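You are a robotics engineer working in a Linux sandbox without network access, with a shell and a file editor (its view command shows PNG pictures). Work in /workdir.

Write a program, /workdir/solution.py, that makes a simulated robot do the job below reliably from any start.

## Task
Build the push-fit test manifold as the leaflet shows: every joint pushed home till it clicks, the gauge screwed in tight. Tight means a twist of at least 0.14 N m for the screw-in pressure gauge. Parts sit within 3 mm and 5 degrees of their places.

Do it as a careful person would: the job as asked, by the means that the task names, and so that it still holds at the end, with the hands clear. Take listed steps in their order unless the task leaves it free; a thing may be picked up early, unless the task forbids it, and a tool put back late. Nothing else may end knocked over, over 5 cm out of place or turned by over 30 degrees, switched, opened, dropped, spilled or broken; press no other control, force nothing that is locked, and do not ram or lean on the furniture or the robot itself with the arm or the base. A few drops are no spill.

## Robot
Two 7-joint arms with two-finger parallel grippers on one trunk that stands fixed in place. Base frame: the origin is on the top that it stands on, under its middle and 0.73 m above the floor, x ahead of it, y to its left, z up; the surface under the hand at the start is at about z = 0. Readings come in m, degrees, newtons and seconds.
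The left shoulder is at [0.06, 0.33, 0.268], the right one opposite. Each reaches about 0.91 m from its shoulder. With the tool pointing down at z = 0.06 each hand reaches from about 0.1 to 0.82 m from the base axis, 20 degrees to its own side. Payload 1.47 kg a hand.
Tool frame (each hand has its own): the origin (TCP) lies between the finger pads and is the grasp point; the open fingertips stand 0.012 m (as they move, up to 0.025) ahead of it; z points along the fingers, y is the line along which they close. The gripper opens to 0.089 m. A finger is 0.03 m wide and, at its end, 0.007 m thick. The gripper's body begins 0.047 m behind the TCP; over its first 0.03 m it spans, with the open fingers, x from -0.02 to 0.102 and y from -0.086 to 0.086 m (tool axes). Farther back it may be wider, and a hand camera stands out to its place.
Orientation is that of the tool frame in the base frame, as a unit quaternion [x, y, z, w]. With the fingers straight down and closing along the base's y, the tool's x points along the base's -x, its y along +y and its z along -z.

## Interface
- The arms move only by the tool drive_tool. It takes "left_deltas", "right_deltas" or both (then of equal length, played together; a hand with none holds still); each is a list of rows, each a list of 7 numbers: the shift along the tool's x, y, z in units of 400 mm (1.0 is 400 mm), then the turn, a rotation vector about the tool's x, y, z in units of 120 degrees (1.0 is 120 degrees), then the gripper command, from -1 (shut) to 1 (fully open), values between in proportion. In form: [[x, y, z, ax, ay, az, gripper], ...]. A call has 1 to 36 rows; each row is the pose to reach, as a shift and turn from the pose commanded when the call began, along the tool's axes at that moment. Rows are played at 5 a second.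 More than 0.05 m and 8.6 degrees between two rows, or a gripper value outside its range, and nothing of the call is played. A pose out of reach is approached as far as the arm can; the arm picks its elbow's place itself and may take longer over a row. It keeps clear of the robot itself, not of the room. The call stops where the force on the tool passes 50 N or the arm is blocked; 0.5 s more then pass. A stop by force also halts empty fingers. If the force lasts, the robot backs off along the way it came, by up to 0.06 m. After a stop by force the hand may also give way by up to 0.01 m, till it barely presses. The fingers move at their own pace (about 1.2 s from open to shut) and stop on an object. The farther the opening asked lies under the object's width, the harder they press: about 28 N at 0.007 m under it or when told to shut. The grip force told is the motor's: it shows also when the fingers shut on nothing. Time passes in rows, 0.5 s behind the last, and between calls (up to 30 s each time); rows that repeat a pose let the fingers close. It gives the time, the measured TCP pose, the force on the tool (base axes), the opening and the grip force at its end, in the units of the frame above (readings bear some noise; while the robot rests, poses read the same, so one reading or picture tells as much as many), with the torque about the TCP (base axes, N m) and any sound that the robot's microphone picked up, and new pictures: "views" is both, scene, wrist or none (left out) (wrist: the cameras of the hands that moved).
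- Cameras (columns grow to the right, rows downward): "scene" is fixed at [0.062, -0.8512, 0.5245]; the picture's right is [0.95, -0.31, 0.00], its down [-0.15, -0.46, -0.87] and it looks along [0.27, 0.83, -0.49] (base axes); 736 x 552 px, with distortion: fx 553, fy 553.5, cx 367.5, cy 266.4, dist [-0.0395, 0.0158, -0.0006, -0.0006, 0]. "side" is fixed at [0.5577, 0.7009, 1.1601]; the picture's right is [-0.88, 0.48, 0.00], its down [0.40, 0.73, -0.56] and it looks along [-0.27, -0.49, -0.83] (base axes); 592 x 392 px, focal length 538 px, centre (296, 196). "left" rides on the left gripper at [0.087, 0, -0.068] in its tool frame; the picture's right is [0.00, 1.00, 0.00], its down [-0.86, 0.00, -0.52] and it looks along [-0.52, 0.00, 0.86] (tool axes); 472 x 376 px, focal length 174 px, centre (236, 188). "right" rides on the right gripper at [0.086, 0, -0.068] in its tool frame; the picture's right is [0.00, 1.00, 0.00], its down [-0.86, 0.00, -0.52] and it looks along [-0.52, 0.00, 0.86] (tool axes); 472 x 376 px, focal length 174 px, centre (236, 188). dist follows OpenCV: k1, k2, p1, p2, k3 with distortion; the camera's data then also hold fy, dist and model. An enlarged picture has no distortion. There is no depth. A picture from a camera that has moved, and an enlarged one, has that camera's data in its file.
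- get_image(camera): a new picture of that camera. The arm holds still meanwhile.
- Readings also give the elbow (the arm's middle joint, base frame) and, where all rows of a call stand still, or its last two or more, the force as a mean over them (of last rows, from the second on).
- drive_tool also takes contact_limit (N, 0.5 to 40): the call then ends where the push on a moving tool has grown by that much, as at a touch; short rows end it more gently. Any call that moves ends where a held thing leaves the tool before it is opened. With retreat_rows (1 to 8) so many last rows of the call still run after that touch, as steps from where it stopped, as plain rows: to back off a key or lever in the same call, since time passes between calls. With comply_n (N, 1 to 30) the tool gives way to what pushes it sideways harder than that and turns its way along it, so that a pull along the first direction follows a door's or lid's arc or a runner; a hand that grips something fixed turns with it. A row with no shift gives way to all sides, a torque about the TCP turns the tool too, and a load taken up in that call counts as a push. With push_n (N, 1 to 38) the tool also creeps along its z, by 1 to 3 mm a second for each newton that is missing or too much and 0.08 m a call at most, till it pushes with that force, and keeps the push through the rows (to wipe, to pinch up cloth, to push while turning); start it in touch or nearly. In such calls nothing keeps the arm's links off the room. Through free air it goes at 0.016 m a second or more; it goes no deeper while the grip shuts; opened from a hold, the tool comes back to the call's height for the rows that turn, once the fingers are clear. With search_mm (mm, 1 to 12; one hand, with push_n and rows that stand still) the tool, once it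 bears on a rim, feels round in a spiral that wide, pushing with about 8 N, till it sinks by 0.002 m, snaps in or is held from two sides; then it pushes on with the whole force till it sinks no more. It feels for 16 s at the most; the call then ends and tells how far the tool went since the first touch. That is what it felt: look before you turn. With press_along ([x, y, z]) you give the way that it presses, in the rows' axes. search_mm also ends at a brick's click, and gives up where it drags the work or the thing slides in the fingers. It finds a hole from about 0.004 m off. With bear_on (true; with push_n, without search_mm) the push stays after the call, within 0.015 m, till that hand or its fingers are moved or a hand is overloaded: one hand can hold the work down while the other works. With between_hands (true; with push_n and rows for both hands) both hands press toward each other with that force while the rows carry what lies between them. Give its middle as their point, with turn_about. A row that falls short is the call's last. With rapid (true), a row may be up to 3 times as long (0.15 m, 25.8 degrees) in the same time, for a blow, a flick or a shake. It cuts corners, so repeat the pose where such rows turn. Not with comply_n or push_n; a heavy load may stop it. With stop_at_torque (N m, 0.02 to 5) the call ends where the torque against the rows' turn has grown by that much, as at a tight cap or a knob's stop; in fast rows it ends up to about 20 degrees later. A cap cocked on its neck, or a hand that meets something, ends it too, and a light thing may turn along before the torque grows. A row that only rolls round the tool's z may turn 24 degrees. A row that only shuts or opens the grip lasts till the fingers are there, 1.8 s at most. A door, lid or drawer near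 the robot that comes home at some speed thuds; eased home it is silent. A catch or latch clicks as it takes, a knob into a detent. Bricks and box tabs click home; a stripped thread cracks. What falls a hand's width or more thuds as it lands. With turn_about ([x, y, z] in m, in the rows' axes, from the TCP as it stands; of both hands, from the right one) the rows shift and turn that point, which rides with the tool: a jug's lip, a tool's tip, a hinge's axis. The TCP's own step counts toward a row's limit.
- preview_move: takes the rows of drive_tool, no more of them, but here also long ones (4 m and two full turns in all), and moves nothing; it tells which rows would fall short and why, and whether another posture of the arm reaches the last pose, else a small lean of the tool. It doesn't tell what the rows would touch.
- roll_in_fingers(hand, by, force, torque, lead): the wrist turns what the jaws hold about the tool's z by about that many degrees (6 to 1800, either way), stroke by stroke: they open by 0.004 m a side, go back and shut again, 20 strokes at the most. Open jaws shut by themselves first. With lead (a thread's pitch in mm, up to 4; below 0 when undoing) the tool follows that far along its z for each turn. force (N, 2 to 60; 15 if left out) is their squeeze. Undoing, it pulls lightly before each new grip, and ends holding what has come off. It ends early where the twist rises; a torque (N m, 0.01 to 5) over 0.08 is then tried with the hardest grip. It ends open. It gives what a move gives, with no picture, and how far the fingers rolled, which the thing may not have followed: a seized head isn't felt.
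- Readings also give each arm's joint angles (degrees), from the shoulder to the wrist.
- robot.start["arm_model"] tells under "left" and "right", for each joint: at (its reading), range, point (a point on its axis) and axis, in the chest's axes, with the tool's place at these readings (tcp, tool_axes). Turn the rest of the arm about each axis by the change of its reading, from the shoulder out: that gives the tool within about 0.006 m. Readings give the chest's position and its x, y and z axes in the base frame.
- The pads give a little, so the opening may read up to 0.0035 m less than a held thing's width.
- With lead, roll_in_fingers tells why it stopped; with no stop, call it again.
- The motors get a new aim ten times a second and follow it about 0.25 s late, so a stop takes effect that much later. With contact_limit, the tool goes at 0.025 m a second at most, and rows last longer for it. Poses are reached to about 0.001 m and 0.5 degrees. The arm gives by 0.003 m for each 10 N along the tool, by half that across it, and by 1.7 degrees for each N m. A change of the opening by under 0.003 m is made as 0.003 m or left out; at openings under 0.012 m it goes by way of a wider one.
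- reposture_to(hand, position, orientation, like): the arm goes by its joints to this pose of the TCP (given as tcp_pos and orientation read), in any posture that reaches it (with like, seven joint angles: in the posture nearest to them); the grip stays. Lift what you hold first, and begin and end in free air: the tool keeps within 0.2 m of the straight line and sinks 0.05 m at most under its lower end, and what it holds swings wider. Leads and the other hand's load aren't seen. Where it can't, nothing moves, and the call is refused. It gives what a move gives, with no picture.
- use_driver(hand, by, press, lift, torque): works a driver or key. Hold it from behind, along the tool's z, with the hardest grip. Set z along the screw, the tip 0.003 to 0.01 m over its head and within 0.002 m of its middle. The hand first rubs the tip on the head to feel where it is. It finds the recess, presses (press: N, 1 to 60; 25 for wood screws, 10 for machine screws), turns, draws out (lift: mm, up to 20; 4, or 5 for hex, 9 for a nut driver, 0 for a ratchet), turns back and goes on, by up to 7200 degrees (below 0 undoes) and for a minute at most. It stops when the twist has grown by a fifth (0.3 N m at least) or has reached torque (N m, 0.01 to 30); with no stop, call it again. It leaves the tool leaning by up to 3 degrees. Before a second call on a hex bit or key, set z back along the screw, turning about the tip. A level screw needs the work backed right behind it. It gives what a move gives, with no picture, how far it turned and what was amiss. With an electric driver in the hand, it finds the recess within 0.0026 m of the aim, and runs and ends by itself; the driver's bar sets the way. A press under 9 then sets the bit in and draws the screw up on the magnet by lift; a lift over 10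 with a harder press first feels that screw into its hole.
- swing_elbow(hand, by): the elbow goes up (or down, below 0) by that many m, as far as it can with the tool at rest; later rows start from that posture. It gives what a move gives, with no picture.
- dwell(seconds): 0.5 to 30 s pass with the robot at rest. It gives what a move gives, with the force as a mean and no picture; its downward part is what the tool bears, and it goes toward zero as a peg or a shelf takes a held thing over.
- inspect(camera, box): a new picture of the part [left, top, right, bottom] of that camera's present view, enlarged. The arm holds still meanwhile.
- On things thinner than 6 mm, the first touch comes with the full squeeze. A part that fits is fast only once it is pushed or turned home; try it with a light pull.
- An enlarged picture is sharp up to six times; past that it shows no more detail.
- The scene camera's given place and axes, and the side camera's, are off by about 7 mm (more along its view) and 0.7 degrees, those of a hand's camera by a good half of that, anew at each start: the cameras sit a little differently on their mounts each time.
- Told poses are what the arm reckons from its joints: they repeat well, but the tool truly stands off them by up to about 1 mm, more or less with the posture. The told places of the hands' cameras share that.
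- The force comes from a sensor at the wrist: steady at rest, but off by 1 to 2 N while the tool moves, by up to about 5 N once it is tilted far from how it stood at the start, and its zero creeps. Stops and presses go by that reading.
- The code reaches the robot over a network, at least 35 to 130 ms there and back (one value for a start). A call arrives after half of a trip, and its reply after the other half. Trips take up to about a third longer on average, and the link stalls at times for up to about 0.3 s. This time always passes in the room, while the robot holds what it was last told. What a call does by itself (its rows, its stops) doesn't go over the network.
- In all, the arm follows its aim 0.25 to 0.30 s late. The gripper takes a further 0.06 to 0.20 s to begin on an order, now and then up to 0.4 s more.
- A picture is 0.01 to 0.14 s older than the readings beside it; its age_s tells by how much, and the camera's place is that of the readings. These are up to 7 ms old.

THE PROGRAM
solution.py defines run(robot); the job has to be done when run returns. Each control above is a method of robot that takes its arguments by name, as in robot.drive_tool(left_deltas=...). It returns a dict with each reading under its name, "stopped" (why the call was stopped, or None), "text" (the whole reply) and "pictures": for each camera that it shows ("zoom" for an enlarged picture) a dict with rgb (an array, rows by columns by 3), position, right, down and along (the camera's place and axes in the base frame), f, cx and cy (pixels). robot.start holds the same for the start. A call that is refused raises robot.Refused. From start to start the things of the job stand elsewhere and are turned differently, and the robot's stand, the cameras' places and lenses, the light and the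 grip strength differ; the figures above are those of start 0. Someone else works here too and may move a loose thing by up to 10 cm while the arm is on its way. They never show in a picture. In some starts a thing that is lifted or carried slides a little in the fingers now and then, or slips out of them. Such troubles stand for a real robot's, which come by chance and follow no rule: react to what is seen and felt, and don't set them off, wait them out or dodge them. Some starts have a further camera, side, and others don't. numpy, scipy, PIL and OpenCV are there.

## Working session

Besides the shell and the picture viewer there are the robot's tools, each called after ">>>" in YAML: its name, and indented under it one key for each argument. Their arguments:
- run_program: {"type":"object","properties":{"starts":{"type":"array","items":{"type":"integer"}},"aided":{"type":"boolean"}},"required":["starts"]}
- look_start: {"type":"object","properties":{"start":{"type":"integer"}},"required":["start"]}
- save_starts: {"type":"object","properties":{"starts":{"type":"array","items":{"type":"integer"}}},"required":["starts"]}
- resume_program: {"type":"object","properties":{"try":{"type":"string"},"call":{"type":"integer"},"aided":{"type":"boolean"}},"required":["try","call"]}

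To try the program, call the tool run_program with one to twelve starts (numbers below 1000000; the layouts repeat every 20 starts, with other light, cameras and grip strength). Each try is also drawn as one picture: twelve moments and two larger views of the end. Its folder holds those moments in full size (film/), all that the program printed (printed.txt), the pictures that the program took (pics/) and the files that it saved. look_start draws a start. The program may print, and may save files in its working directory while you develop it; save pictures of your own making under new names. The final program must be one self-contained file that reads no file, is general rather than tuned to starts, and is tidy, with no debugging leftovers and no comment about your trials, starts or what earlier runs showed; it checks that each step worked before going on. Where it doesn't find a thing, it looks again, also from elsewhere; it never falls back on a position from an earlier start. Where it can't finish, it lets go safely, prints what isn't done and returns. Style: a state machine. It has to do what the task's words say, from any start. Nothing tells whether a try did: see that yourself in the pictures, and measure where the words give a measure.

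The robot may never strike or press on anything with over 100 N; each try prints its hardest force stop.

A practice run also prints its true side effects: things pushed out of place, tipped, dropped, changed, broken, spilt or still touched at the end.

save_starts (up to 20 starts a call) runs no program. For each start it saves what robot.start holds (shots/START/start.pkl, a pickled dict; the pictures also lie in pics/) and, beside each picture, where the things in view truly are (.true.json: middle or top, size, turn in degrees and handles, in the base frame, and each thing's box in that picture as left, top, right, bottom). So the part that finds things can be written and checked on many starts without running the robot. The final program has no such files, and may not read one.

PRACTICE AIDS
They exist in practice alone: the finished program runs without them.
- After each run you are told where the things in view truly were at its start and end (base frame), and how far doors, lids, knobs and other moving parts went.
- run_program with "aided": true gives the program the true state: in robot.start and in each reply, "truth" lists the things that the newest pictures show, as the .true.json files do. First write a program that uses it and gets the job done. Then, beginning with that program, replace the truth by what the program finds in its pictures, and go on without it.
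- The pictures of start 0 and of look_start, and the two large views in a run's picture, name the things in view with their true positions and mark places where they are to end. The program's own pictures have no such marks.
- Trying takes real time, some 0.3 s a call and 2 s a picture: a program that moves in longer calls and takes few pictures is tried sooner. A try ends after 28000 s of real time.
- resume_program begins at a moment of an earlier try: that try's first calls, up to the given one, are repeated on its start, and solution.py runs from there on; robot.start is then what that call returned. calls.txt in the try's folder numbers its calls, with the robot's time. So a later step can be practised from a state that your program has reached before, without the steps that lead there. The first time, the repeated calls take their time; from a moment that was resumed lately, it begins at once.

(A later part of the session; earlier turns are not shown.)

View /workdir/view/a.png

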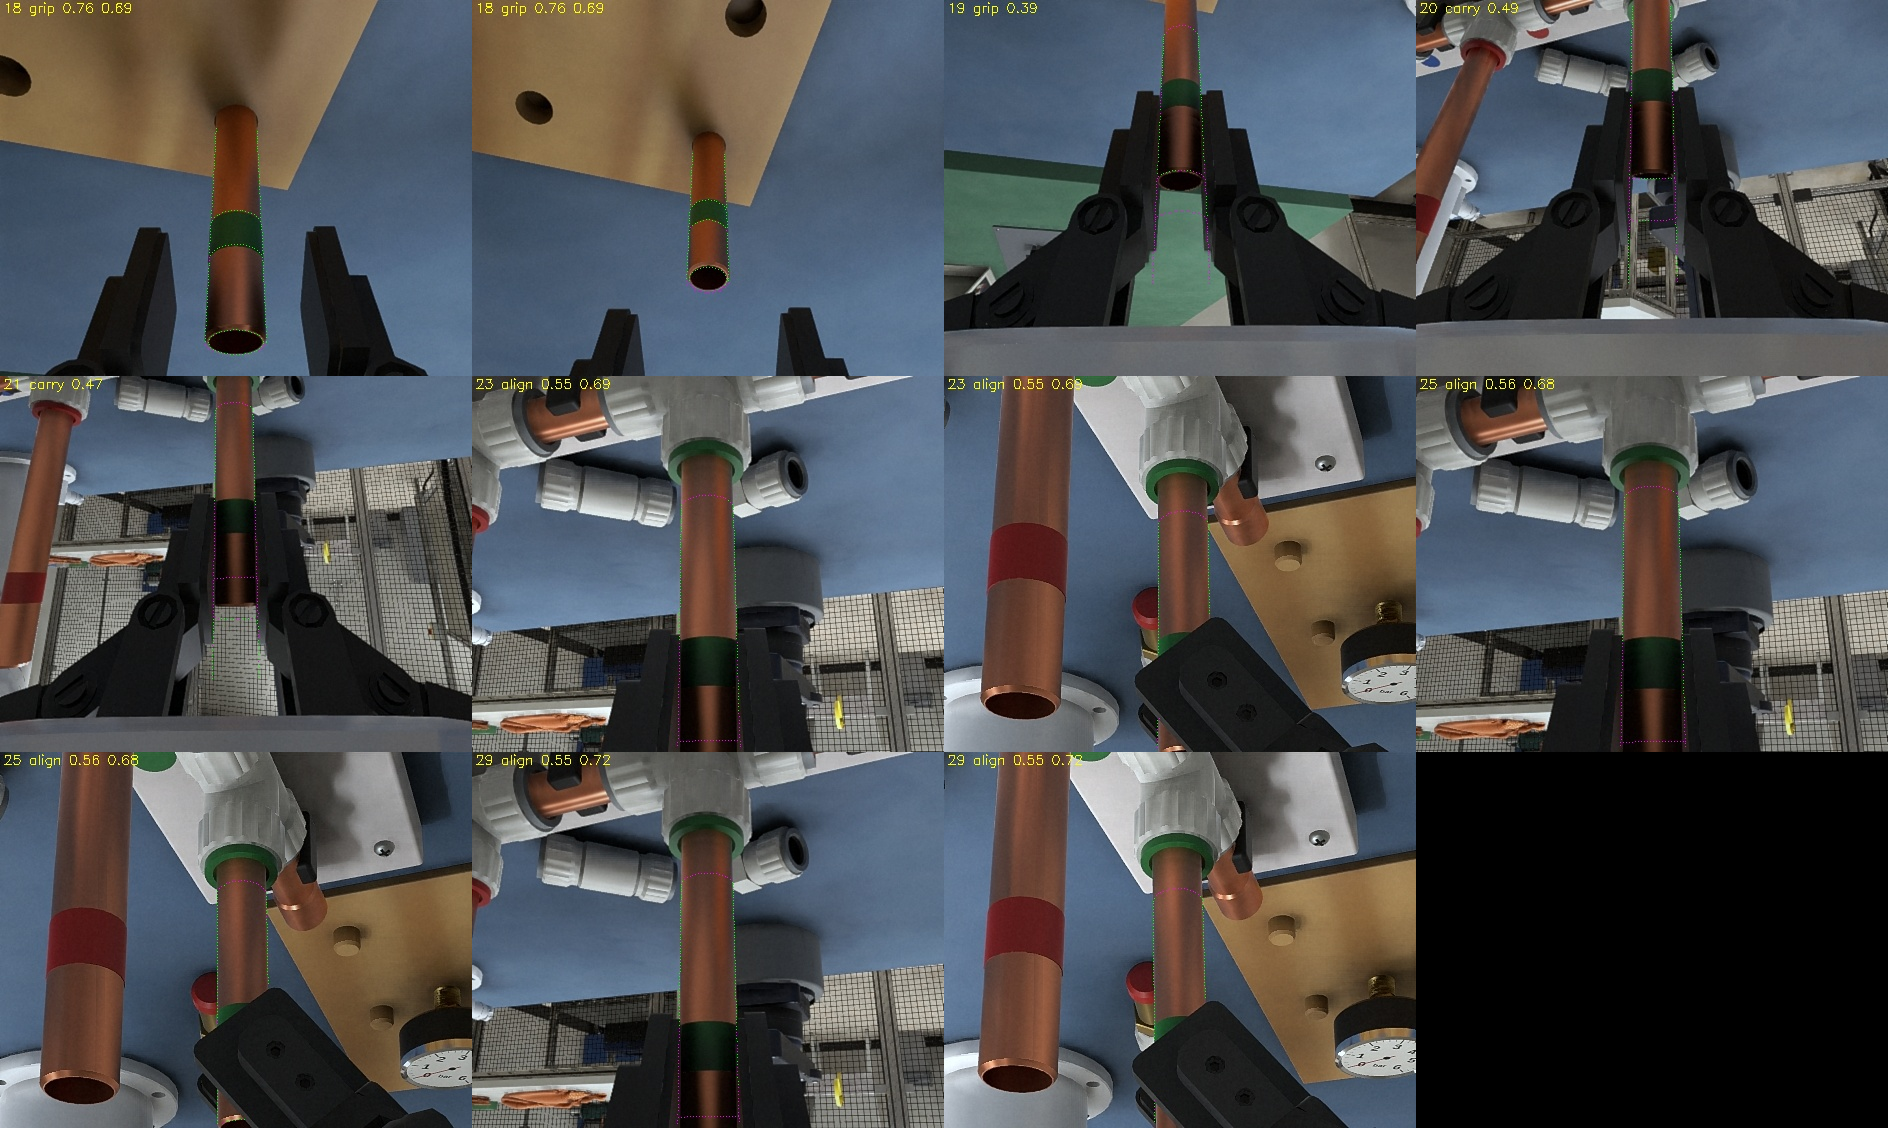

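```bash
cd /workdir; sed -n 95,371p src/40_vision.py; grep -n "def resemblance" -A32 src/50_bench.py
```

```text
        pixel = self.project(point)
        return bool(((pixel >= border) & (pixel < self.size - border)).all())

    def at_height(self, pixel, height):
        """Where the pixel's ray meets the level plane."""
        pose = self.pose
        ray = pose[:3, :3] @ np.r_[(pixel - self.centre) / self.focal, 1]
        return pose[:3, 3] + ray * (height - pose[2, 3]) / min(ray[2], -0.05)

    def grain(self, point):
        """Metres per pixel at the point."""
        return carry(inverse(self.pose), point)[2] / self.focal

    def facing(self, point, half, grain):
        """The part of this view round a point, as a camera turned toward it would show it."""
        toward = carry(inverse(self.told @ self.lens.correction), point)
        right = unit(np.cross((0, 1, 0), toward))
        swivel = frame(axes=np.transpose([right, np.cross(unit(toward), right), unit(toward)]))
        focal, middle = np.linalg.norm(toward) / grain, int(half / grain)
        inner = np.array([[self.focal, 0, self.centre[0]], [0, self.focal, self.centre[1]], [0, 0, 1]])
        outer = np.array([[focal, 0, middle], [0, focal, middle], [0, 0, 1]])
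        warp = inner @ (inverse(self.swivel) @ swivel)[:3, :3] @ np.linalg.inv(outer)
        blur = max(1, int(round(grain / self.grain(point))))
        tone = cv2.warpPerspective(cv2.blur(self.tone, (blur | 1, blur | 1)), warp, (2 * middle + 1,) * 2,
                                   flags=cv2.INTER_LINEAR | cv2.WARP_INVERSE_MAP, borderValue=(0, 0, -9))
        return View(tone, self.told, self.lens, focal, (middle, middle), self.scenery, swivel)

    def valid(self):
        return self.tone[..., 2] > 1.5

    def shares(self):
        """For each of NAMES, how well each pixel passes for that colour, from 0 to 1."""
        if self._shares is None:
            smooth = cv2.GaussianBlur(self.tone, (0, 0), 0.7)
            odds = np.zeros((len(NAMES), *smooth.shape[:2]), np.float32)
            for name, mean, spread in SHADES:
                apart = (smooth - np.float32(self.lens.table if name == 'table' else mean)) / np.float32(spread)
                odds[NAMES.index(name)] += (1 + (apart * apart).sum(-1) / 6) ** -4.5 / float(np.prod(spread)) ** 0.7
            odds /= odds.sum(0) + 0.02
            self._shares = np.tensordot(KINSHIP, odds, 1)
        return self._shares


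def paint(view, bodies):
    """Paints the bodies from far to near. Gives each pixel's index into the strokes (-1: none), and the
    strokes as (body, piece, the outline's corners in the body's frame, the same in pixels)."""
    camera, strokes = inverse(view.pose), []
    for body in bodies:
        to_camera = camera @ body.pose
        for piece in body.pieces:
            corners = np.maximum(piece.corners, (-1, -1, body.sunk)) if body.sunk else piece.corners
            local = carry(to_camera, corners)
            ahead = local[:, 2] > 0.01
            if not ahead.any():
                continue
            distance = np.linalg.norm(local.mean(0))
            if not ahead.all():
                front, back = local[ahead, None], local[None, ~ahead]
                cuts = front + (back - front) * (front[..., 2:] - 0.01) / (front[..., 2:] - back[..., 2:])
                local = np.vstack([local[ahead], cuts.reshape(-1, 3)])
                corners = carry(inverse(to_camera), local)
            pixels = view.centre + view.focal * local[:, :2] / local[:, 2:]
            if (pixels.max(0) < 0).any() or (pixels.min(0) > view.size).any():
                continue
            hull = cv2.convexHull(pixels.astype(np.float32), returnPoints=False)[:, 0]
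            strokes.append(((body.front, piece.layer, -distance), (body, piece, corners[hull], pixels[hull])))
    strokes = [stroke for _, stroke in sorted(strokes, key=lambda entry: entry[0])]
    canvas = np.full(view.tone.shape[:2], -1, np.int16)
    for index, (_, _, _, pixels) in enumerate(strokes):
        cv2.fillConvexPoly(canvas, np.round(np.clip(pixels, -3e4, 3e4) * 8).astype(np.int32), index, shift=3)
    return canvas, strokes


def colour_numbers(strokes):
    """Each stroke's place in NAMES; the last entry stands for the bare table."""
    return np.array([NAMES.index(piece.colour) for _, piece, _, _ in strokes] + [0])


def unexplained(view, known, slack):
    """How far each pixel differs from what the known bodies, give or take the slack in pixels, would show.
    Also: which pixels can be seen at all."""
    canvas, strokes = paint(view, list(known) + view.scenery)
    expected, shares = colour_numbers(strokes)[canvas], view.shares()
    disc = cv2.getStructuringElement(cv2.MORPH_ELLIPSE, (2 * max(1, int(round(slack))) + 1,) * 2)
    explained = np.zeros(canvas.shape, np.float32)
    for number in np.unique(expected):
        nearby = cv2.dilate((expected == number).astype(np.uint8), disc)
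        explained += nearby * (1 if NAMES[number] == 'hidden' else shares[number])
    covered = np.array([body.front > 0 for body, _, _, _ in strokes] + [False])[canvas]
    visible = view.valid() & ~covered & (expected != NAMES.index('hidden'))
    return np.clip(1 - explained, 0, 1) * visible, visible


def blobs(view, colour, known, least_area, height):
    """Places at the given height where a patch of the colour shows that the known bodies do not explain."""
    middle = view.at_height(view.size / 2, height)
    strange, _ = unexplained(view, known, 0.003 / view.grain(middle))
    mask = (strange * view.shares()[NAMES.index(colour)] > 0.4).astype(np.uint8)
    mask = cv2.morphologyEx(mask, cv2.MORPH_OPEN, np.ones((3, 3), np.uint8))
    _, _, stats, centres = cv2.connectedComponentsWithStats(mask)
    found = []
    for area, centre in zip(stats[1:, cv2.CC_STAT_AREA], centres[1:]):
        place = view.at_height(centre, height)
        if area * view.grain(place) ** 2 > least_area:
            found.append((area * view.grain(place) ** 2, place))
    return [place for _, place in ranked(found)]


def match(view, body, guesses, known, window, grain):
    """Slides each guessed pose of the body over the view by up to the window.
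    Gives (score, pose) for each guess; a score of 1 is a perfect likeness."""
    corners = np.vstack([piece.corners for piece in body.pieces if piece.colour != 'hidden'])
    local_middle = (corners.min(0) + corners.max(0)) / 2
    middles = np.array([carry(guess, local_middle) for guess in guesses])
    half = np.linalg.norm(corners - local_middle, axis=1).max() + np.ptp(middles, axis=0).max() + 5 * grain
    wide = view.facing(middles.mean(0), half + window, grain)
    steps = int(window / grain)
    inner = wide.tone[steps:wide.size[1] - steps, steps:wide.size[0] - steps]
    narrow = View(inner, wide.told, wide.lens, wide.focal, wide.centre - steps, swivel=wide.swivel)
    strange, visible = unexplained(wide, known, max(1.0, 0.002 / grain))
    shares = wide.shares()
    own = sorted({NAMES.index(piece.colour) for piece in body.pieces} - {NAMES.index('hidden')})
    gains = {number: (shares[number] * (1.2 + 0.8 * strange) - 1) * visible for number in own}
    alike = sum(shares[number] for number in own if NAMES[number] not in ('black', 'chrome', 'bore'))
    overflow = -np.clip(alike, 0.4, 1) * strange
    results = []
    for guess, middle in zip(guesses, middles):
        canvas, strokes = paint(narrow, [Body(body.name, body.pieces, [], pose=guess, sunk=body.sunk)])
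        painted = np.where(canvas >= 0, colour_numbers(strokes)[canvas], -1)
        shown = ((painted >= 0) & (painted != NAMES.index('hidden'))).astype(np.uint8)
        rim = cv2.dilate(shown, np.ones((9, 9), np.uint8)) * (1 - cv2.dilate((canvas >= 0).astype(np.uint8), None))
        total, weights = 1.5 * likeness(overflow, rim), 0
        scores = 0
        for number in own:
            area = painted == number
            if area.any():
                weights += np.sqrt(area.sum())
                scores = scores + np.sqrt(area.sum()) * likeness(gains[number], area)
        total = total + scores / max(weights, 1)
        row, column = np.unravel_index(total.argmax(), total.shape)
        moved = wide.at_height(wide.project(middle) + (column - steps, row - steps), middle[2]) - middle
        results.append((float(total.max()), shift(*moved) @ guess))
    return results


def best(entries):
    """The entry with the highest score, which comes first in each."""
    return max(entries, key=lambda entry: entry[0])


def ranked(entries):
    return sorted(entries, key=lambda entry: -entry[0])


def likeness(gain, area):
    """The mean gain under the area, for each way of laying the area on it."""
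    return cv2.matchTemplate(np.float32(gain), np.float32(area), cv2.TM_CCORR) / max(area.sum(), 1)


class Outline:
    """Points on a body's visible edges in one view, and the edges that the picture has across each."""

    def __init__(self, view, body, others, reach):
        self.view, self.body = view, body
        canvas, strokes = paint(view, [body] + [other for other in others if other is not body] + view.scenery)
        numbers = colour_numbers(strokes)
        points, normals, owners = [np.zeros((0, 3))], [np.zeros((0, 2))], [np.zeros(0, int)]
        for index, (owner, piece, corners, pixels) in enumerate(strokes):
            if owner is not body or piece.colour == 'hidden' or len(pixels) < 3:
                continue
            sides = np.roll(pixels, -1, 0) - pixels
            lengths = np.linalg.norm(sides, axis=1)
            ends = np.cumsum(lengths)
            along = np.arange(1.0, ends[-1], max(3.0, ends[-1] / 250))
            side = np.searchsorted(ends, along)
            share = (1 - (ends[side] - along) / lengths[side])[:, None]
            points.append(corners[side] + share * (np.roll(corners, -1, 0) - corners)[side])
            normals.append(unit(sides[side]) @ [[0, -1], [1, 0]])
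            owners.append(np.full(len(side), index))
        points, normals, owners = np.vstack(points), np.vstack(normals), np.concatenate(owners)
        pixels = view.project(carry(body.pose, points))
        inside = ((pixels > 4) & (pixels < view.size - 5)).all(1)
        if body.sunk:       # the line where it enters a hole is no edge of its own
            inside &= points[:, 2] > body.sunk + 0.5 * MM
        points, normals, owners, pixels = points[inside], normals[inside], owners[inside], pixels[inside]
        within, beyond = (at_pixels(canvas, pixels + offset * normals) for offset in (-1.3, 2.2))
        same_body = np.array([owner is body for owner, _, _, _ in strokes] + [False])[beyond]
        keep = (within == owners) & (beyond < owners) & ~(same_body & (numbers[beyond] == numbers[owners]))
        keep &= at_pixels(view.valid(), pixels)
        self.points, self.normals, self.pixels, self.start = points[keep], normals[keep], pixels[keep], body.pose
        self.outer, self.swell = ~same_body[keep], 0.0      # blur and shading make a body look thicker or thinner
        self.coaxial = np.array([piece.coaxial for _, piece, _, _ in strokes], bool)[owners[keep], None]
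        self.grain = view.grain(carry(body.pose, self.points).mean(0)) if keep.any() else 1.0
        self.offsets, self.evidence = self.edges(numbers[owners[keep]], numbers[beyond[keep]], reach)

    def edges(self, colours, backgrounds, reach):
        """Along each normal: where the picture changes, and how much that looks like the change expected."""
        reach = int(reach / self.grain) + 4
        steps = np.arange(-reach - 3, reach + 4, dtype=np.float32)
        if not len(colours):
            return np.zeros((0, 1)), np.zeros((0, 1))
        lines = self.pixels[:, None] + steps[:, None] * self.normals[:, None]
        across = self.normals[:, None] @ [[0, 1], [-1, 0]]

        def sample(image, rows=slice(None)):
            return sum(cv2.remap(image, np.float32(lines[rows] + side * across[rows]), None, cv2.INTER_LINEAR,
                                 borderMode=cv2.BORDER_REPLICATE) for side in (-1.2, 0, 1.2)) / 3

        tone = sample(self.view.tone)
        level = np.exp(tone[..., 2:] - 4.6)
        values = np.concatenate([1.5 * tone[..., :2] * level, level], -1)
        change = np.linalg.norm(values[:, 2:] - values[:, :-2], axis=-1) / 2
        before, here, after = change[:, 1:-3], change[:, 2:-2], change[:, 3:-1]
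        peak = (here > before) & (here >= after) & (tone[:, 3:-3, 2] > 1.5)
        offsets = steps[3:-3] + np.where(peak, 0.5 * (after - before) / np.maximum(2 * here - before - after, 1e-6), 0)
        own, behind = np.zeros((2,) + tone.shape[:2])
        for share, numbers in ((own, colours), (behind, backgrounds)):
            for number in np.unique(numbers):
                share[numbers == number] = sample(self.view.shares()[number], numbers == number)
        ending = own[:, 1:-5] * (1 - own[:, 5:-1]) * (0.4 + 0.6 * behind[:, 5:-1])
        return offsets, peak * here ** 2 / (here ** 2 + 0.03 ** 2) * (0.15 + 0.85 * ending)

    def travel(self):
        """How far each point has gone along its normal, in pixels, since the outline was taken."""
        pose = self.body.pose
        points = np.where(self.coaxial, carry(rolled_like(pose, self.start), self.points), carry(pose, self.points))
        return ((self.view.project(points) - self.pixels) * self.normals).sum(1) + self.outer * self.swell / self.grain

    def pull(self, width):
        """For each point the way to the edges within about the width, in metres, and how sure that is."""
        apart = (self.offsets - self.travel()[:, None]) * self.grain
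        weights = self.evidence * np.exp(-0.5 * (apart / max(width, 0.7 * self.grain)) ** 2)
        total = weights.sum(1)
        return (weights * apart).sum(1) / np.maximum(total, 1e-9), total / (total + 0.12)


class Unknown:
    """A pose to be fitted: it may shift (mm) and turn (degrees) by about the given amounts in the anchor's axes.
    The roll about the anchor's z comes first, so that it tilts nothing."""

    def __init__(self, owner, attribute, shifts, turns, anchor=np.eye(4)):
        self.owner, self.attribute, self.anchor = owner, attribute, anchor
        self.base = inverse(anchor) @ getattr(owner, attribute)
        self.spread = np.r_[np.broadcast_to(shifts, 3) * MM, np.radians(np.broadcast_to(turns, 3))]

    def put(self, amounts):
        *change, roll = amounts * self.spread
        change = nudge([*change, 0]) @ nudge([0, 0, 0, 0, 0, roll])
        setattr(self.owner, self.attribute, self.anchor @ change @ self.base)


def fit(pairs, unknowns, others, widths):
    """Moves the unknowns till the bodies' edges lie on those in the views; pairs are (view, body).
    The widths (mm) narrow the search step by step. Gives each pair's share of edge points that found an edge."""
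    amounts = np.zeros(6 * len(unknowns) + len(pairs))

    def travel(values):
        for unknown, row in zip(unknowns, values[len(pairs):].reshape(-1, 6)):
            unknown.put(row)
        for outline, value in zip(outlines, values):
            outline.swell = value * max(0.1 * MM, 0.5 * outline.grain)
        return np.concatenate([outline.travel() * outline.grain for outline in outlines])

    for width in np.multiply(widths, MM):
        outlines = [Outline(view, body, others, 2.5 * width) for view, body in pairs]
        slopes = np.array([travel(amounts + 0.01 * probe) for probe in np.eye(len(amounts))])
        slopes = (slopes - travel(amounts)) / 0.01
        # Neighbouring edge points err alike, so each outline counts as a few dozen measurements.
        trust = np.concatenate([np.full(len(outline.points), 30 / max(len(outline.points), 60)
                                        / max(0.25 * width, 0.6 * outline.grain, 0.15 * MM) ** 2)
                                for outline in outlines])
        for _ in range(6):
            ways, sure = (np.concatenate(parts) for parts in zip(*(outline.pull(width) for outline in outlines)))
            weighted = slopes * (sure * trust)
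            amounts = amounts + np.linalg.solve(weighted @ slopes.T + np.eye(len(amounts)), weighted @ ways - amounts)
            travel(amounts)
    return [float(outline.pull(0.35 * MM)[1].sum() / max(len(outline.points), 20)) for outline in outlines]
185:    def resemblance(self, part, view):
186-        """The match score of the part just where it is believed to be."""
187-        return self.likeness(part, view, [part.pose], 0.001, 0.0007)[0]
188-
189-    def sightings(self, part, view, any_way):
190-        """(score, pose, view) for each place in the view that may show the part."""
191-        rack, found = self.fixtures['rack'], []
192-        if is_pipe(part):
193-            for hole in RACK_HOLES:
194-                pose = shift(*(rack.pose @ spot(*hole, RACK_FLOOR))[:3, 3])
195-                if view.shows(pose[:3, 3]):
196-                    found.append(self.likeness(part, view, [pose], 0.004, 0.0007) + (view,))
197-            if not any_way and part.name != 'yellow pipe':
198-                return found
199-        window = 0.03 if part.length < 0.08 else 0.05
200-        for colour, least_area in cues(part):
201-            for place in list(filter(self.on_table, blobs(view, colour, self.known(part), least_area, 0.02)))[:8]:
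202-                found.append(self.likeness(part, view, self.stances(part, place, any_way), window, 0.0012) + (view,))
203-        return [sighting for sighting in found if self.on_table(sighting[1][:3, 3])]
204-
205-    def find_part(self, part, views):
206-        """Searches the views for the loose part, resting as it is laid out, and fits it."""
207-        fitted, sightings = [(0, None, 0)], [each for view in views for each in self.sightings(part, view, False)]
208-        for score, pose, view in ranked(sightings)[:4]:
209-            if score > (LIKELY if is_pipe(part) else FAINT):
210-                _, part.pose = self.likeness(part, view, [pose], 0.002, 0.0007)
211-                support = self.settle(part, view)
212-                fitted += [(score + support, part.pose, part.sunk)] * (support > 0.5 and score + support > 0.8)
213-        _, part.pose, part.sunk = best(fitted)
214-        if part.pose is not None and any(larger.pose is None for larger in self.lookalikes(part)):
215-            self.lose(part)
216-
217-    def lookalikes(self, part):
```

```bash
cd /workdir && wc -l src/*.py && cat src/60_hand.py
```

```text
   109 src/10_geometry.py
   180 src/20_shapes.py
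   255 src/30_arm.py
   371 src/40_vision.py
   316 src/50_bench.py
   294 src/60_hand.py
   434 src/70_planner.py
   580 src/80_job.py
  2539 total


# ---------------------------------------------------------------------------
# The hands: commands, readings and pictures
# ---------------------------------------------------------------------------

RISE = 0.035        # the way out from a part leads up by this much, then back along the fingers


def way_out(poses, distance):
    return lifted(poses, min(distance, RISE)) @ shift(z=-max(distance - RISE, 0))


class Link:
    """Passes calls to the robot and keeps the newest readings."""

    def __init__(self, robot):
        self.robot, self.reading = robot, dict(robot.start)
        self.clicks = self.pops = 0     # a joint clicks as it goes home, and pops as it comes apart

    def call(self, control, **arguments):
        try:
            reply = getattr(self.robot, control)(**arguments)
        except self.robot.Refused as refusal:
            raise NoWay(f'{control} was refused: {refusal}') from refusal
        self.reading.update(reply)
        heard = [line for line in reply['text'].splitlines() if line.startswith('heard')]
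        self.clicks += any('snap' in line or 'click' in line for line in heard)
        self.pops += any('pop' in line for line in heard)
        return reply


def as_piece(solid, colour, spare=0):
    x, y, z = (solid.half + solid.bulge) / MM + spare
    if solid.bulge:
        return lathe(colour, (-z, 0.5 * x), (-0.5 * z, x), (0.5 * z, x), (z, 0.5 * x), sides=10, at=solid.pose)
    if solid.round:
        return lathe(colour, (-z, x), (z, x), sides=14, at=solid.pose)
    return block(colour, (-x, x), (-y, y), (-z, z), at=solid.pose)


def finger_solids(side, opening):
    """A finger's pad, the block behind it and the room that its links take, in the tool frame."""
    half, tip = opening / 2 / MM, fingertip(opening) / MM
    return [box((-15, 15), side * np.array([half, half + 7]), (tip - 39, tip)),
            box((-9, 9), side * np.array([half + 1, half + 14]), (tip - 50, tip - 9)),
            box((-16, 16), side * np.array([half + 2, 90]), (-70, tip - 35))]


class GripUnknown(Unknown):
    def __init__(self, hand, shifts, turns, anchor):
        super().__init__(hand, 'in_tool', shifts, turns, anchor)
        self.tool = hand.pose

    def put(self, amounts):
        super().put(amounts)
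        self.owner.load.pose = self.tool @ self.owner.in_tool


class Hand:
    def __init__(self, link, side):
        self.link, self.side, self.other = link, side, None
        self.arm, self.lens = Arm(link.reading, side), Lens()
        picture = link.reading['pictures'][side]
        self.focal, self.centre = picture['f'], np.array([picture['cx'], picture['cy']])
        self.picture_size = np.array(picture['rgb'].shape[1::-1])
        self.aim = self.pose                # the pose last commanded
        self.opening = FULL_OPENING         # the opening last commanded
        self.rest = None                    # the posture in which it waits, out of the other's way
        self.load = self.in_tool = None     # the held part and its pose in the tool frame
        self.span = 0.0                     # the held part's width between the pads
        self.entered = None                 # the move that it is in the middle of
        self.idle_force = np.zeros(3)       # what the force sensor reads in free air

    def read(self, name):
        return np.array(self.link.reading[f'{self.side}_{name}'])

    @property
    def pose(self):
        return frame(self.read('tcp_pos'), Rotation.from_quat(self.read('orientation')).as_matrix())

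    @property
    def posture(self):
        return np.radians(self.read('joint angles'))

    @property
    def width(self):
        return float(self.read('width'))

    @property
    def force(self):
        return self.read('contact_force') - self.idle_force

    def tare(self):
        self.idle_force = self.read('contact_force')

    def is_near(self, move):
        return (np.linalg.norm((self.pose - move.above)[:3, 3]) < 0.03
                and np.abs(self.posture - move.posture).max() < 0.6
                and np.linalg.norm(rotation_vector(inverse(self.pose) @ move.above)) < 22)

    def holds(self):
        return self.load is not None and self.width > self.span - 0.007

    def confirm_hold(self):
        if not self.holds():
            raise Setback(f'the {self.load.name} slipped out')

    def spheres(self):
        gripper = gripper_spheres(self.width)
        return gripper if self.load is None else np.vstack([gripper, load_spheres(self.load, self.in_tool)])

    def solids(self, posture=None, spare=SELF_GAP):
        """This arm as an obstacle for the other: its column and links, and as the last three its fingers."""
        posture = self.posture if posture is None else posture
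        centres, radii = self.arm.spheres(posture)
        bulky = gripper_spheres(self.width)
        bulky = np.vstack([bulky[bulky[:, 3] > 0.02], [(0, y, -0.015 - 0.4 * abs(y), 0.043) for y in (-0.05, 0, 0.05)]])
        centres, radii = np.vstack([centres, place_spheres(self.arm.tcp(posture), bulky)]), np.r_[radii, bulky[:, 3]]
        radii[:5] += spare      # the others are generous as they are
        return ((self.arm.berth if spare else self.arm.column)
                + [Solid(shift(*centre), np.zeros(3), False, radius) for centre, radius in zip(centres, radii)])

    def update(self):
        if self.load is not None:
            self.load.pose = self.pose @ self.in_tool

    def play(self, poses, **options):
        """Plays the poses as rows. Says whether they were played to the end."""
        back, grip = inverse(self.aim), float(np.clip(2 * self.opening / FULL_OPENING - 1, -1, 1))
        rows = [[*((back @ pose)[:3, 3] / 0.4).tolist(), *(rotation_vector(back @ pose) / 120).tolist(), grip]
                for pose in poses]
        reply = self.link.call('drive_tool', **{f'{self.side}_deltas': rows}, **options)
        whole = not reply['stopped'] and 'out of reach' not in reply['text']
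        self.aim = poses[-1] if whole and 'push_n' not in options else self.pose
        self.update()
        return whole

    def move(self, goal, stride=0.04, rest=0, **options):
        """Goes straight to the goal, by the stride each row, and rests there for so many rows."""
        start = self.aim
        way, twist = goal[:3, 3] - start[:3, 3], np.radians(rotation_vector(inverse(start) @ goal))
        count = max(1, int(np.ceil(max(np.linalg.norm(way) / stride, np.degrees(np.linalg.norm(twist)) / 8))))
        poses = [shift(*way * share) @ start @ nudge(np.r_[0, 0, 0, twist * share])
                 for share in np.r_[np.arange(1, count + 1) / count, np.ones(rest)]]
        batch = max(1, min(36, int(170 / max(np.degrees(np.linalg.norm(twist)) / count, 1))))
        return all(self.play(poses[first:first + batch], **options) for first in range(0, len(poses), batch))

    def go(self, goal, **options):
        """A move that has to arrive."""
        if not self.move(goal, **options):
            raise Setback(f'the {self.side} hand was stopped short: {self.link.reading["stopped"] or "out of reach"}')

    def roll(self, **options):
        """Rolls what is between the fingers. Gives by how many degrees, and the reason why that stopped or None."""
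        reply = self.link.call('roll_in_fingers', hand=self.side, **options)
        self.aim, self.opening = self.pose, self.width
        return reply.get('fingers rolled', 0), reply['stopped']

    def reposture(self, posture, pose):
        reply = self.link.call('reposture_to', hand=self.side, position=pose[:3, 3].tolist(),
                               orientation=Rotation.from_matrix(pose[:3, :3]).as_quat().tolist(),
                               like=np.degrees(posture).tolist())
        self.aim = self.pose if reply['stopped'] else pose
        self.update()
        if reply['stopped']:
            raise Setback(f'the {self.side} arm was stopped on its way: {reply["stopped"]}')
        planned, reached = self.arm.spheres(np.array([posture, self.posture]))[0]
        if np.linalg.norm(reached - planned, axis=1).max() > 0.07:
            raise NoWay(f'the {self.side} arm has taken another posture')

    def back_out(self):
        """Leaves the move that it is in: straight up, then back along the fingers."""
        move, self.entered = self.entered, None
        rise = min(move.above[2, 3], move.goal[2, 3] + RISE) - self.pose[2, 3]
        return (rise < 0.002 or self.move(lifted(self.aim, rise), stride=0.007)) and self.move(move.above, stride=0.02)

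    def set_opening(self, opening):
        if abs(opening - self.opening) > 0.001:
            self.opening = opening
            self.play([self.aim])

    def take(self, part, grasp):
        """Shuts the fingers. The pads lay the part's axis along them and centre it, or lie flat on its lever."""
        self.set_opening(0)
        if abs(self.width + 0.001 - grasp.width) > 0.0045:
            raise Setback(f'the fingers closed to {self.width / MM:.0f} mm on the {part.name}')
        in_tool, aside, self.span = inverse(self.pose) @ part.pose, grasp.aside, grasp.width
        axis = in_tool[:3, 2]
        if abs(axis[1]) < 0.7:
            held = carry(in_tool, UP * (-in_tool[:3, 3] @ axis))
            swing = nudge(np.r_[0, 0, 0, np.cross(axis, unit(axis * (1, 0, 1)))])
            in_tool = shift(*held * (1, 0, 1)) @ swing @ shift(*-held) @ in_tool
            if aside:
                in_tool = in_tool @ turn('z', bearing(in_tool[1, :2] * np.sign(in_tool[1, 0]))) @ shift(x=-aside)
        self.load, self.in_tool, part.front, part.sunk = part, in_tool, 2, 0
        self.update()

    def grip_unknown(self, shifts, turns):
        """How the load sits in the fingers: it can slide and turn between the pads, but hardly across them."""
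        axis = self.in_tool[:3, 2]
        if abs(axis[1]) > 0.7:
            return GripUnknown(self, (shifts, 0.5, shifts), (0.25, turns, 0.25), np.eye(4))
        anchor = turn('y', np.degrees(np.arctan2(axis[0], axis[2])))
        anchor[:3, 3] = carry(self.in_tool, UP * (-self.in_tool[:3, 3] @ axis))
        return GripUnknown(self, (shifts, 0.5, shifts), (0, turns, 10), anchor)

    def find_load(self, views, others):
        """Fits the held part to the views. Gives how far it has slid, which is only as far as they bear out."""
        part, before, ends = self.load, self.in_tool, np.outer((0, self.load.length), UP)

        def slide():
            return np.linalg.norm(carry(self.in_tool, ends) - carry(before, ends), axis=1)

        def attempt(start, shifts, turns, widths):
            self.in_tool = start
            self.update()
            support = np.mean(fit([(view, part) for view in views], [self.grip_unknown(shifts, turns)], others, widths))
            return support - min(12 * slide().mean(), 0.12), support, self.in_tool

        middle = carry(before, ends.mean(0))
        sight = unit((middle - CAMERA_IN_TOOL[:3, 3]) * (1, 0, 1))
        fits = [attempt(before, 3, 4, (2.5, 1.2, 0.6, 0.3)), attempt(before, 5, 10, (5, 2.5, 1.2, 0.6, 0.3))]
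        fits += [attempt(shift(*depth * MM * sight) @ before, 1.5, 1.5, (1.2, 0.6, 0.3))
                 for depth in ((0, -3, 3, -6, 6) if len(views) > 1 else (0,))]
        if best(fits)[1] < 0.5:
            fits += [attempt(before @ shift(z=along), 4, 8, (3, 1.2, 0.6, 0.3)) for along in (-0.02, -0.01, 0.01, 0.02)]
        self.in_tool = best(fits)[2]
        depth = (carry(self.in_tool, ends.mean(0)) - middle) @ sight
        if len(views) == 1 and abs(depth) < 0.004:      # one picture tells depth no better than that
            self.in_tool = shift(*-depth * sight) @ self.in_tool
        self.update()
        return slide().max()

    def let_go(self, opening=None):
        """Counts the load as gone, and opens the fingers if an opening is given."""
        if self.load is not None:
            self.load.front = 0
        self.load = self.in_tool = None
        self.set_opening(opening or self.opening)

    def gripper_seen_from(self, eye):
        """The fingers, before or behind what they hold, and the housing."""
        pose, bodies = self.pose, []
        for side in (-1, 1):
            *pad, links = map(as_piece, finger_solids(side, self.width), ('black', 'black', 'hidden'))
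            beside = side * carry(inverse(pose), eye)[1] / (self.width / 2 + 0.001)
            bodies += [Body('finger', pad, [], pose=pose, front=3 if beside > 1 else 1),
                       Body('links', [links], [], pose=pose, front=3 if beside > -1 else 1)]
        return bodies + [Body('housing', [block('hidden', (-25, 25), (-54, 54), (-64, -42))], [], pose=pose, front=3)]

    def scenery(self):
        """What this hand's camera sees of the robot."""
        solids = MAST + self.solids(spare=0)[:len(self.arm.column) + 6] + self.other.solids(spare=0)[:-3]
        robot = Body('robot', [as_piece(solid, 'hidden', 8) for solid in solids], [], pose=np.eye(4))
        eye = (self.pose @ CAMERA_IN_TOOL)[:3, 3]
        own = [replace(body, front=4) if self.load is None else body for body in self.gripper_seen_from(eye)]
        return [robot] + self.other.gripper_seen_from(eye) + own

    def zoom(self, box):
        return self.link.call('inspect', camera=self.side, box=[int(edge) for edge in box])['pictures']['zoom']

    def look(self, points, border):
        """An enlarged picture that takes in the points and a border (m) round them."""
        local = carry(inverse(self.pose @ CAMERA_IN_TOOL @ self.lens.correction), np.atleast_2d(points))
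        depths = np.maximum(local[:, 2:], 0.02)
        pixels, spare = self.centre + self.focal * local[:, :2] / depths, self.focal * border / depths
        low, high = (pixels - spare).min(0), (pixels + spare).max(0)
        size = self.picture_size * np.clip(((high - low) / self.picture_size).max(), 1 / 6, 1)
        corner = np.clip((low + high - size) / 2, 0, self.picture_size - size)
        return View.of(self.zoom(np.r_[corner, corner + size]), self.lens, self.scenery())

    def overview(self, scale=3):
        """The whole picture, with its upper middle pieced together from enlarged ones."""
        picture = self.link.call('get_image', camera=self.side)['pictures'][self.side]
        if not self.lens.white.any():
            ahead = np.array([(x, y, 0) for x in np.arange(0.12, 0.42, 0.004) for y in np.arange(-0.5, 0.5, 0.004)])
            pixels = View.of(picture, self.lens).project(ahead).astype(int)
            self.lens.balance(picture['rgb'], pixels[((pixels > 0) & (pixels < self.picture_size)).all(1)])
        whole = cv2.resize(picture['rgb'], None, fx=scale, fy=scale, interpolation=cv2.INTER_CUBIC).astype(np.float32)
        tile = self.picture_size // scale
        for column, row in itertools.product((-1, 0), (0, 1)):
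            corner = np.array([self.picture_size[0] // 2 + column * tile[0], row * tile[1]])
            sharp = self.zoom(np.r_[corner, corner + tile])
            ratio = scale * picture['f'] / sharp['f']
            offset = (scale * np.array([picture['cx'], picture['cy']]) - 0.5
                      - ratio * (np.array([sharp['cx'], sharp['cy']]) - 0.5))
            patch = cv2.warpAffine(sharp['rgb'].astype(np.float32), np.c_[ratio * np.eye(2), offset],
                                   whole.shape[1::-1], borderMode=cv2.BORDER_REPLICATE)
            left, top, right, bottom = scale * np.r_[corner, corner + tile]
            area = np.s_[top:bottom, left:right]
            whole[area] = patch[area] * np.median(whole[area] / np.maximum(patch[area], 1))
        enlarged = {key: scale * picture[key] for key in ('f', 'cx', 'cy')}
        return View.of({**picture, **enlarged, 'rgb': whole}, self.lens, self.scenery())
```

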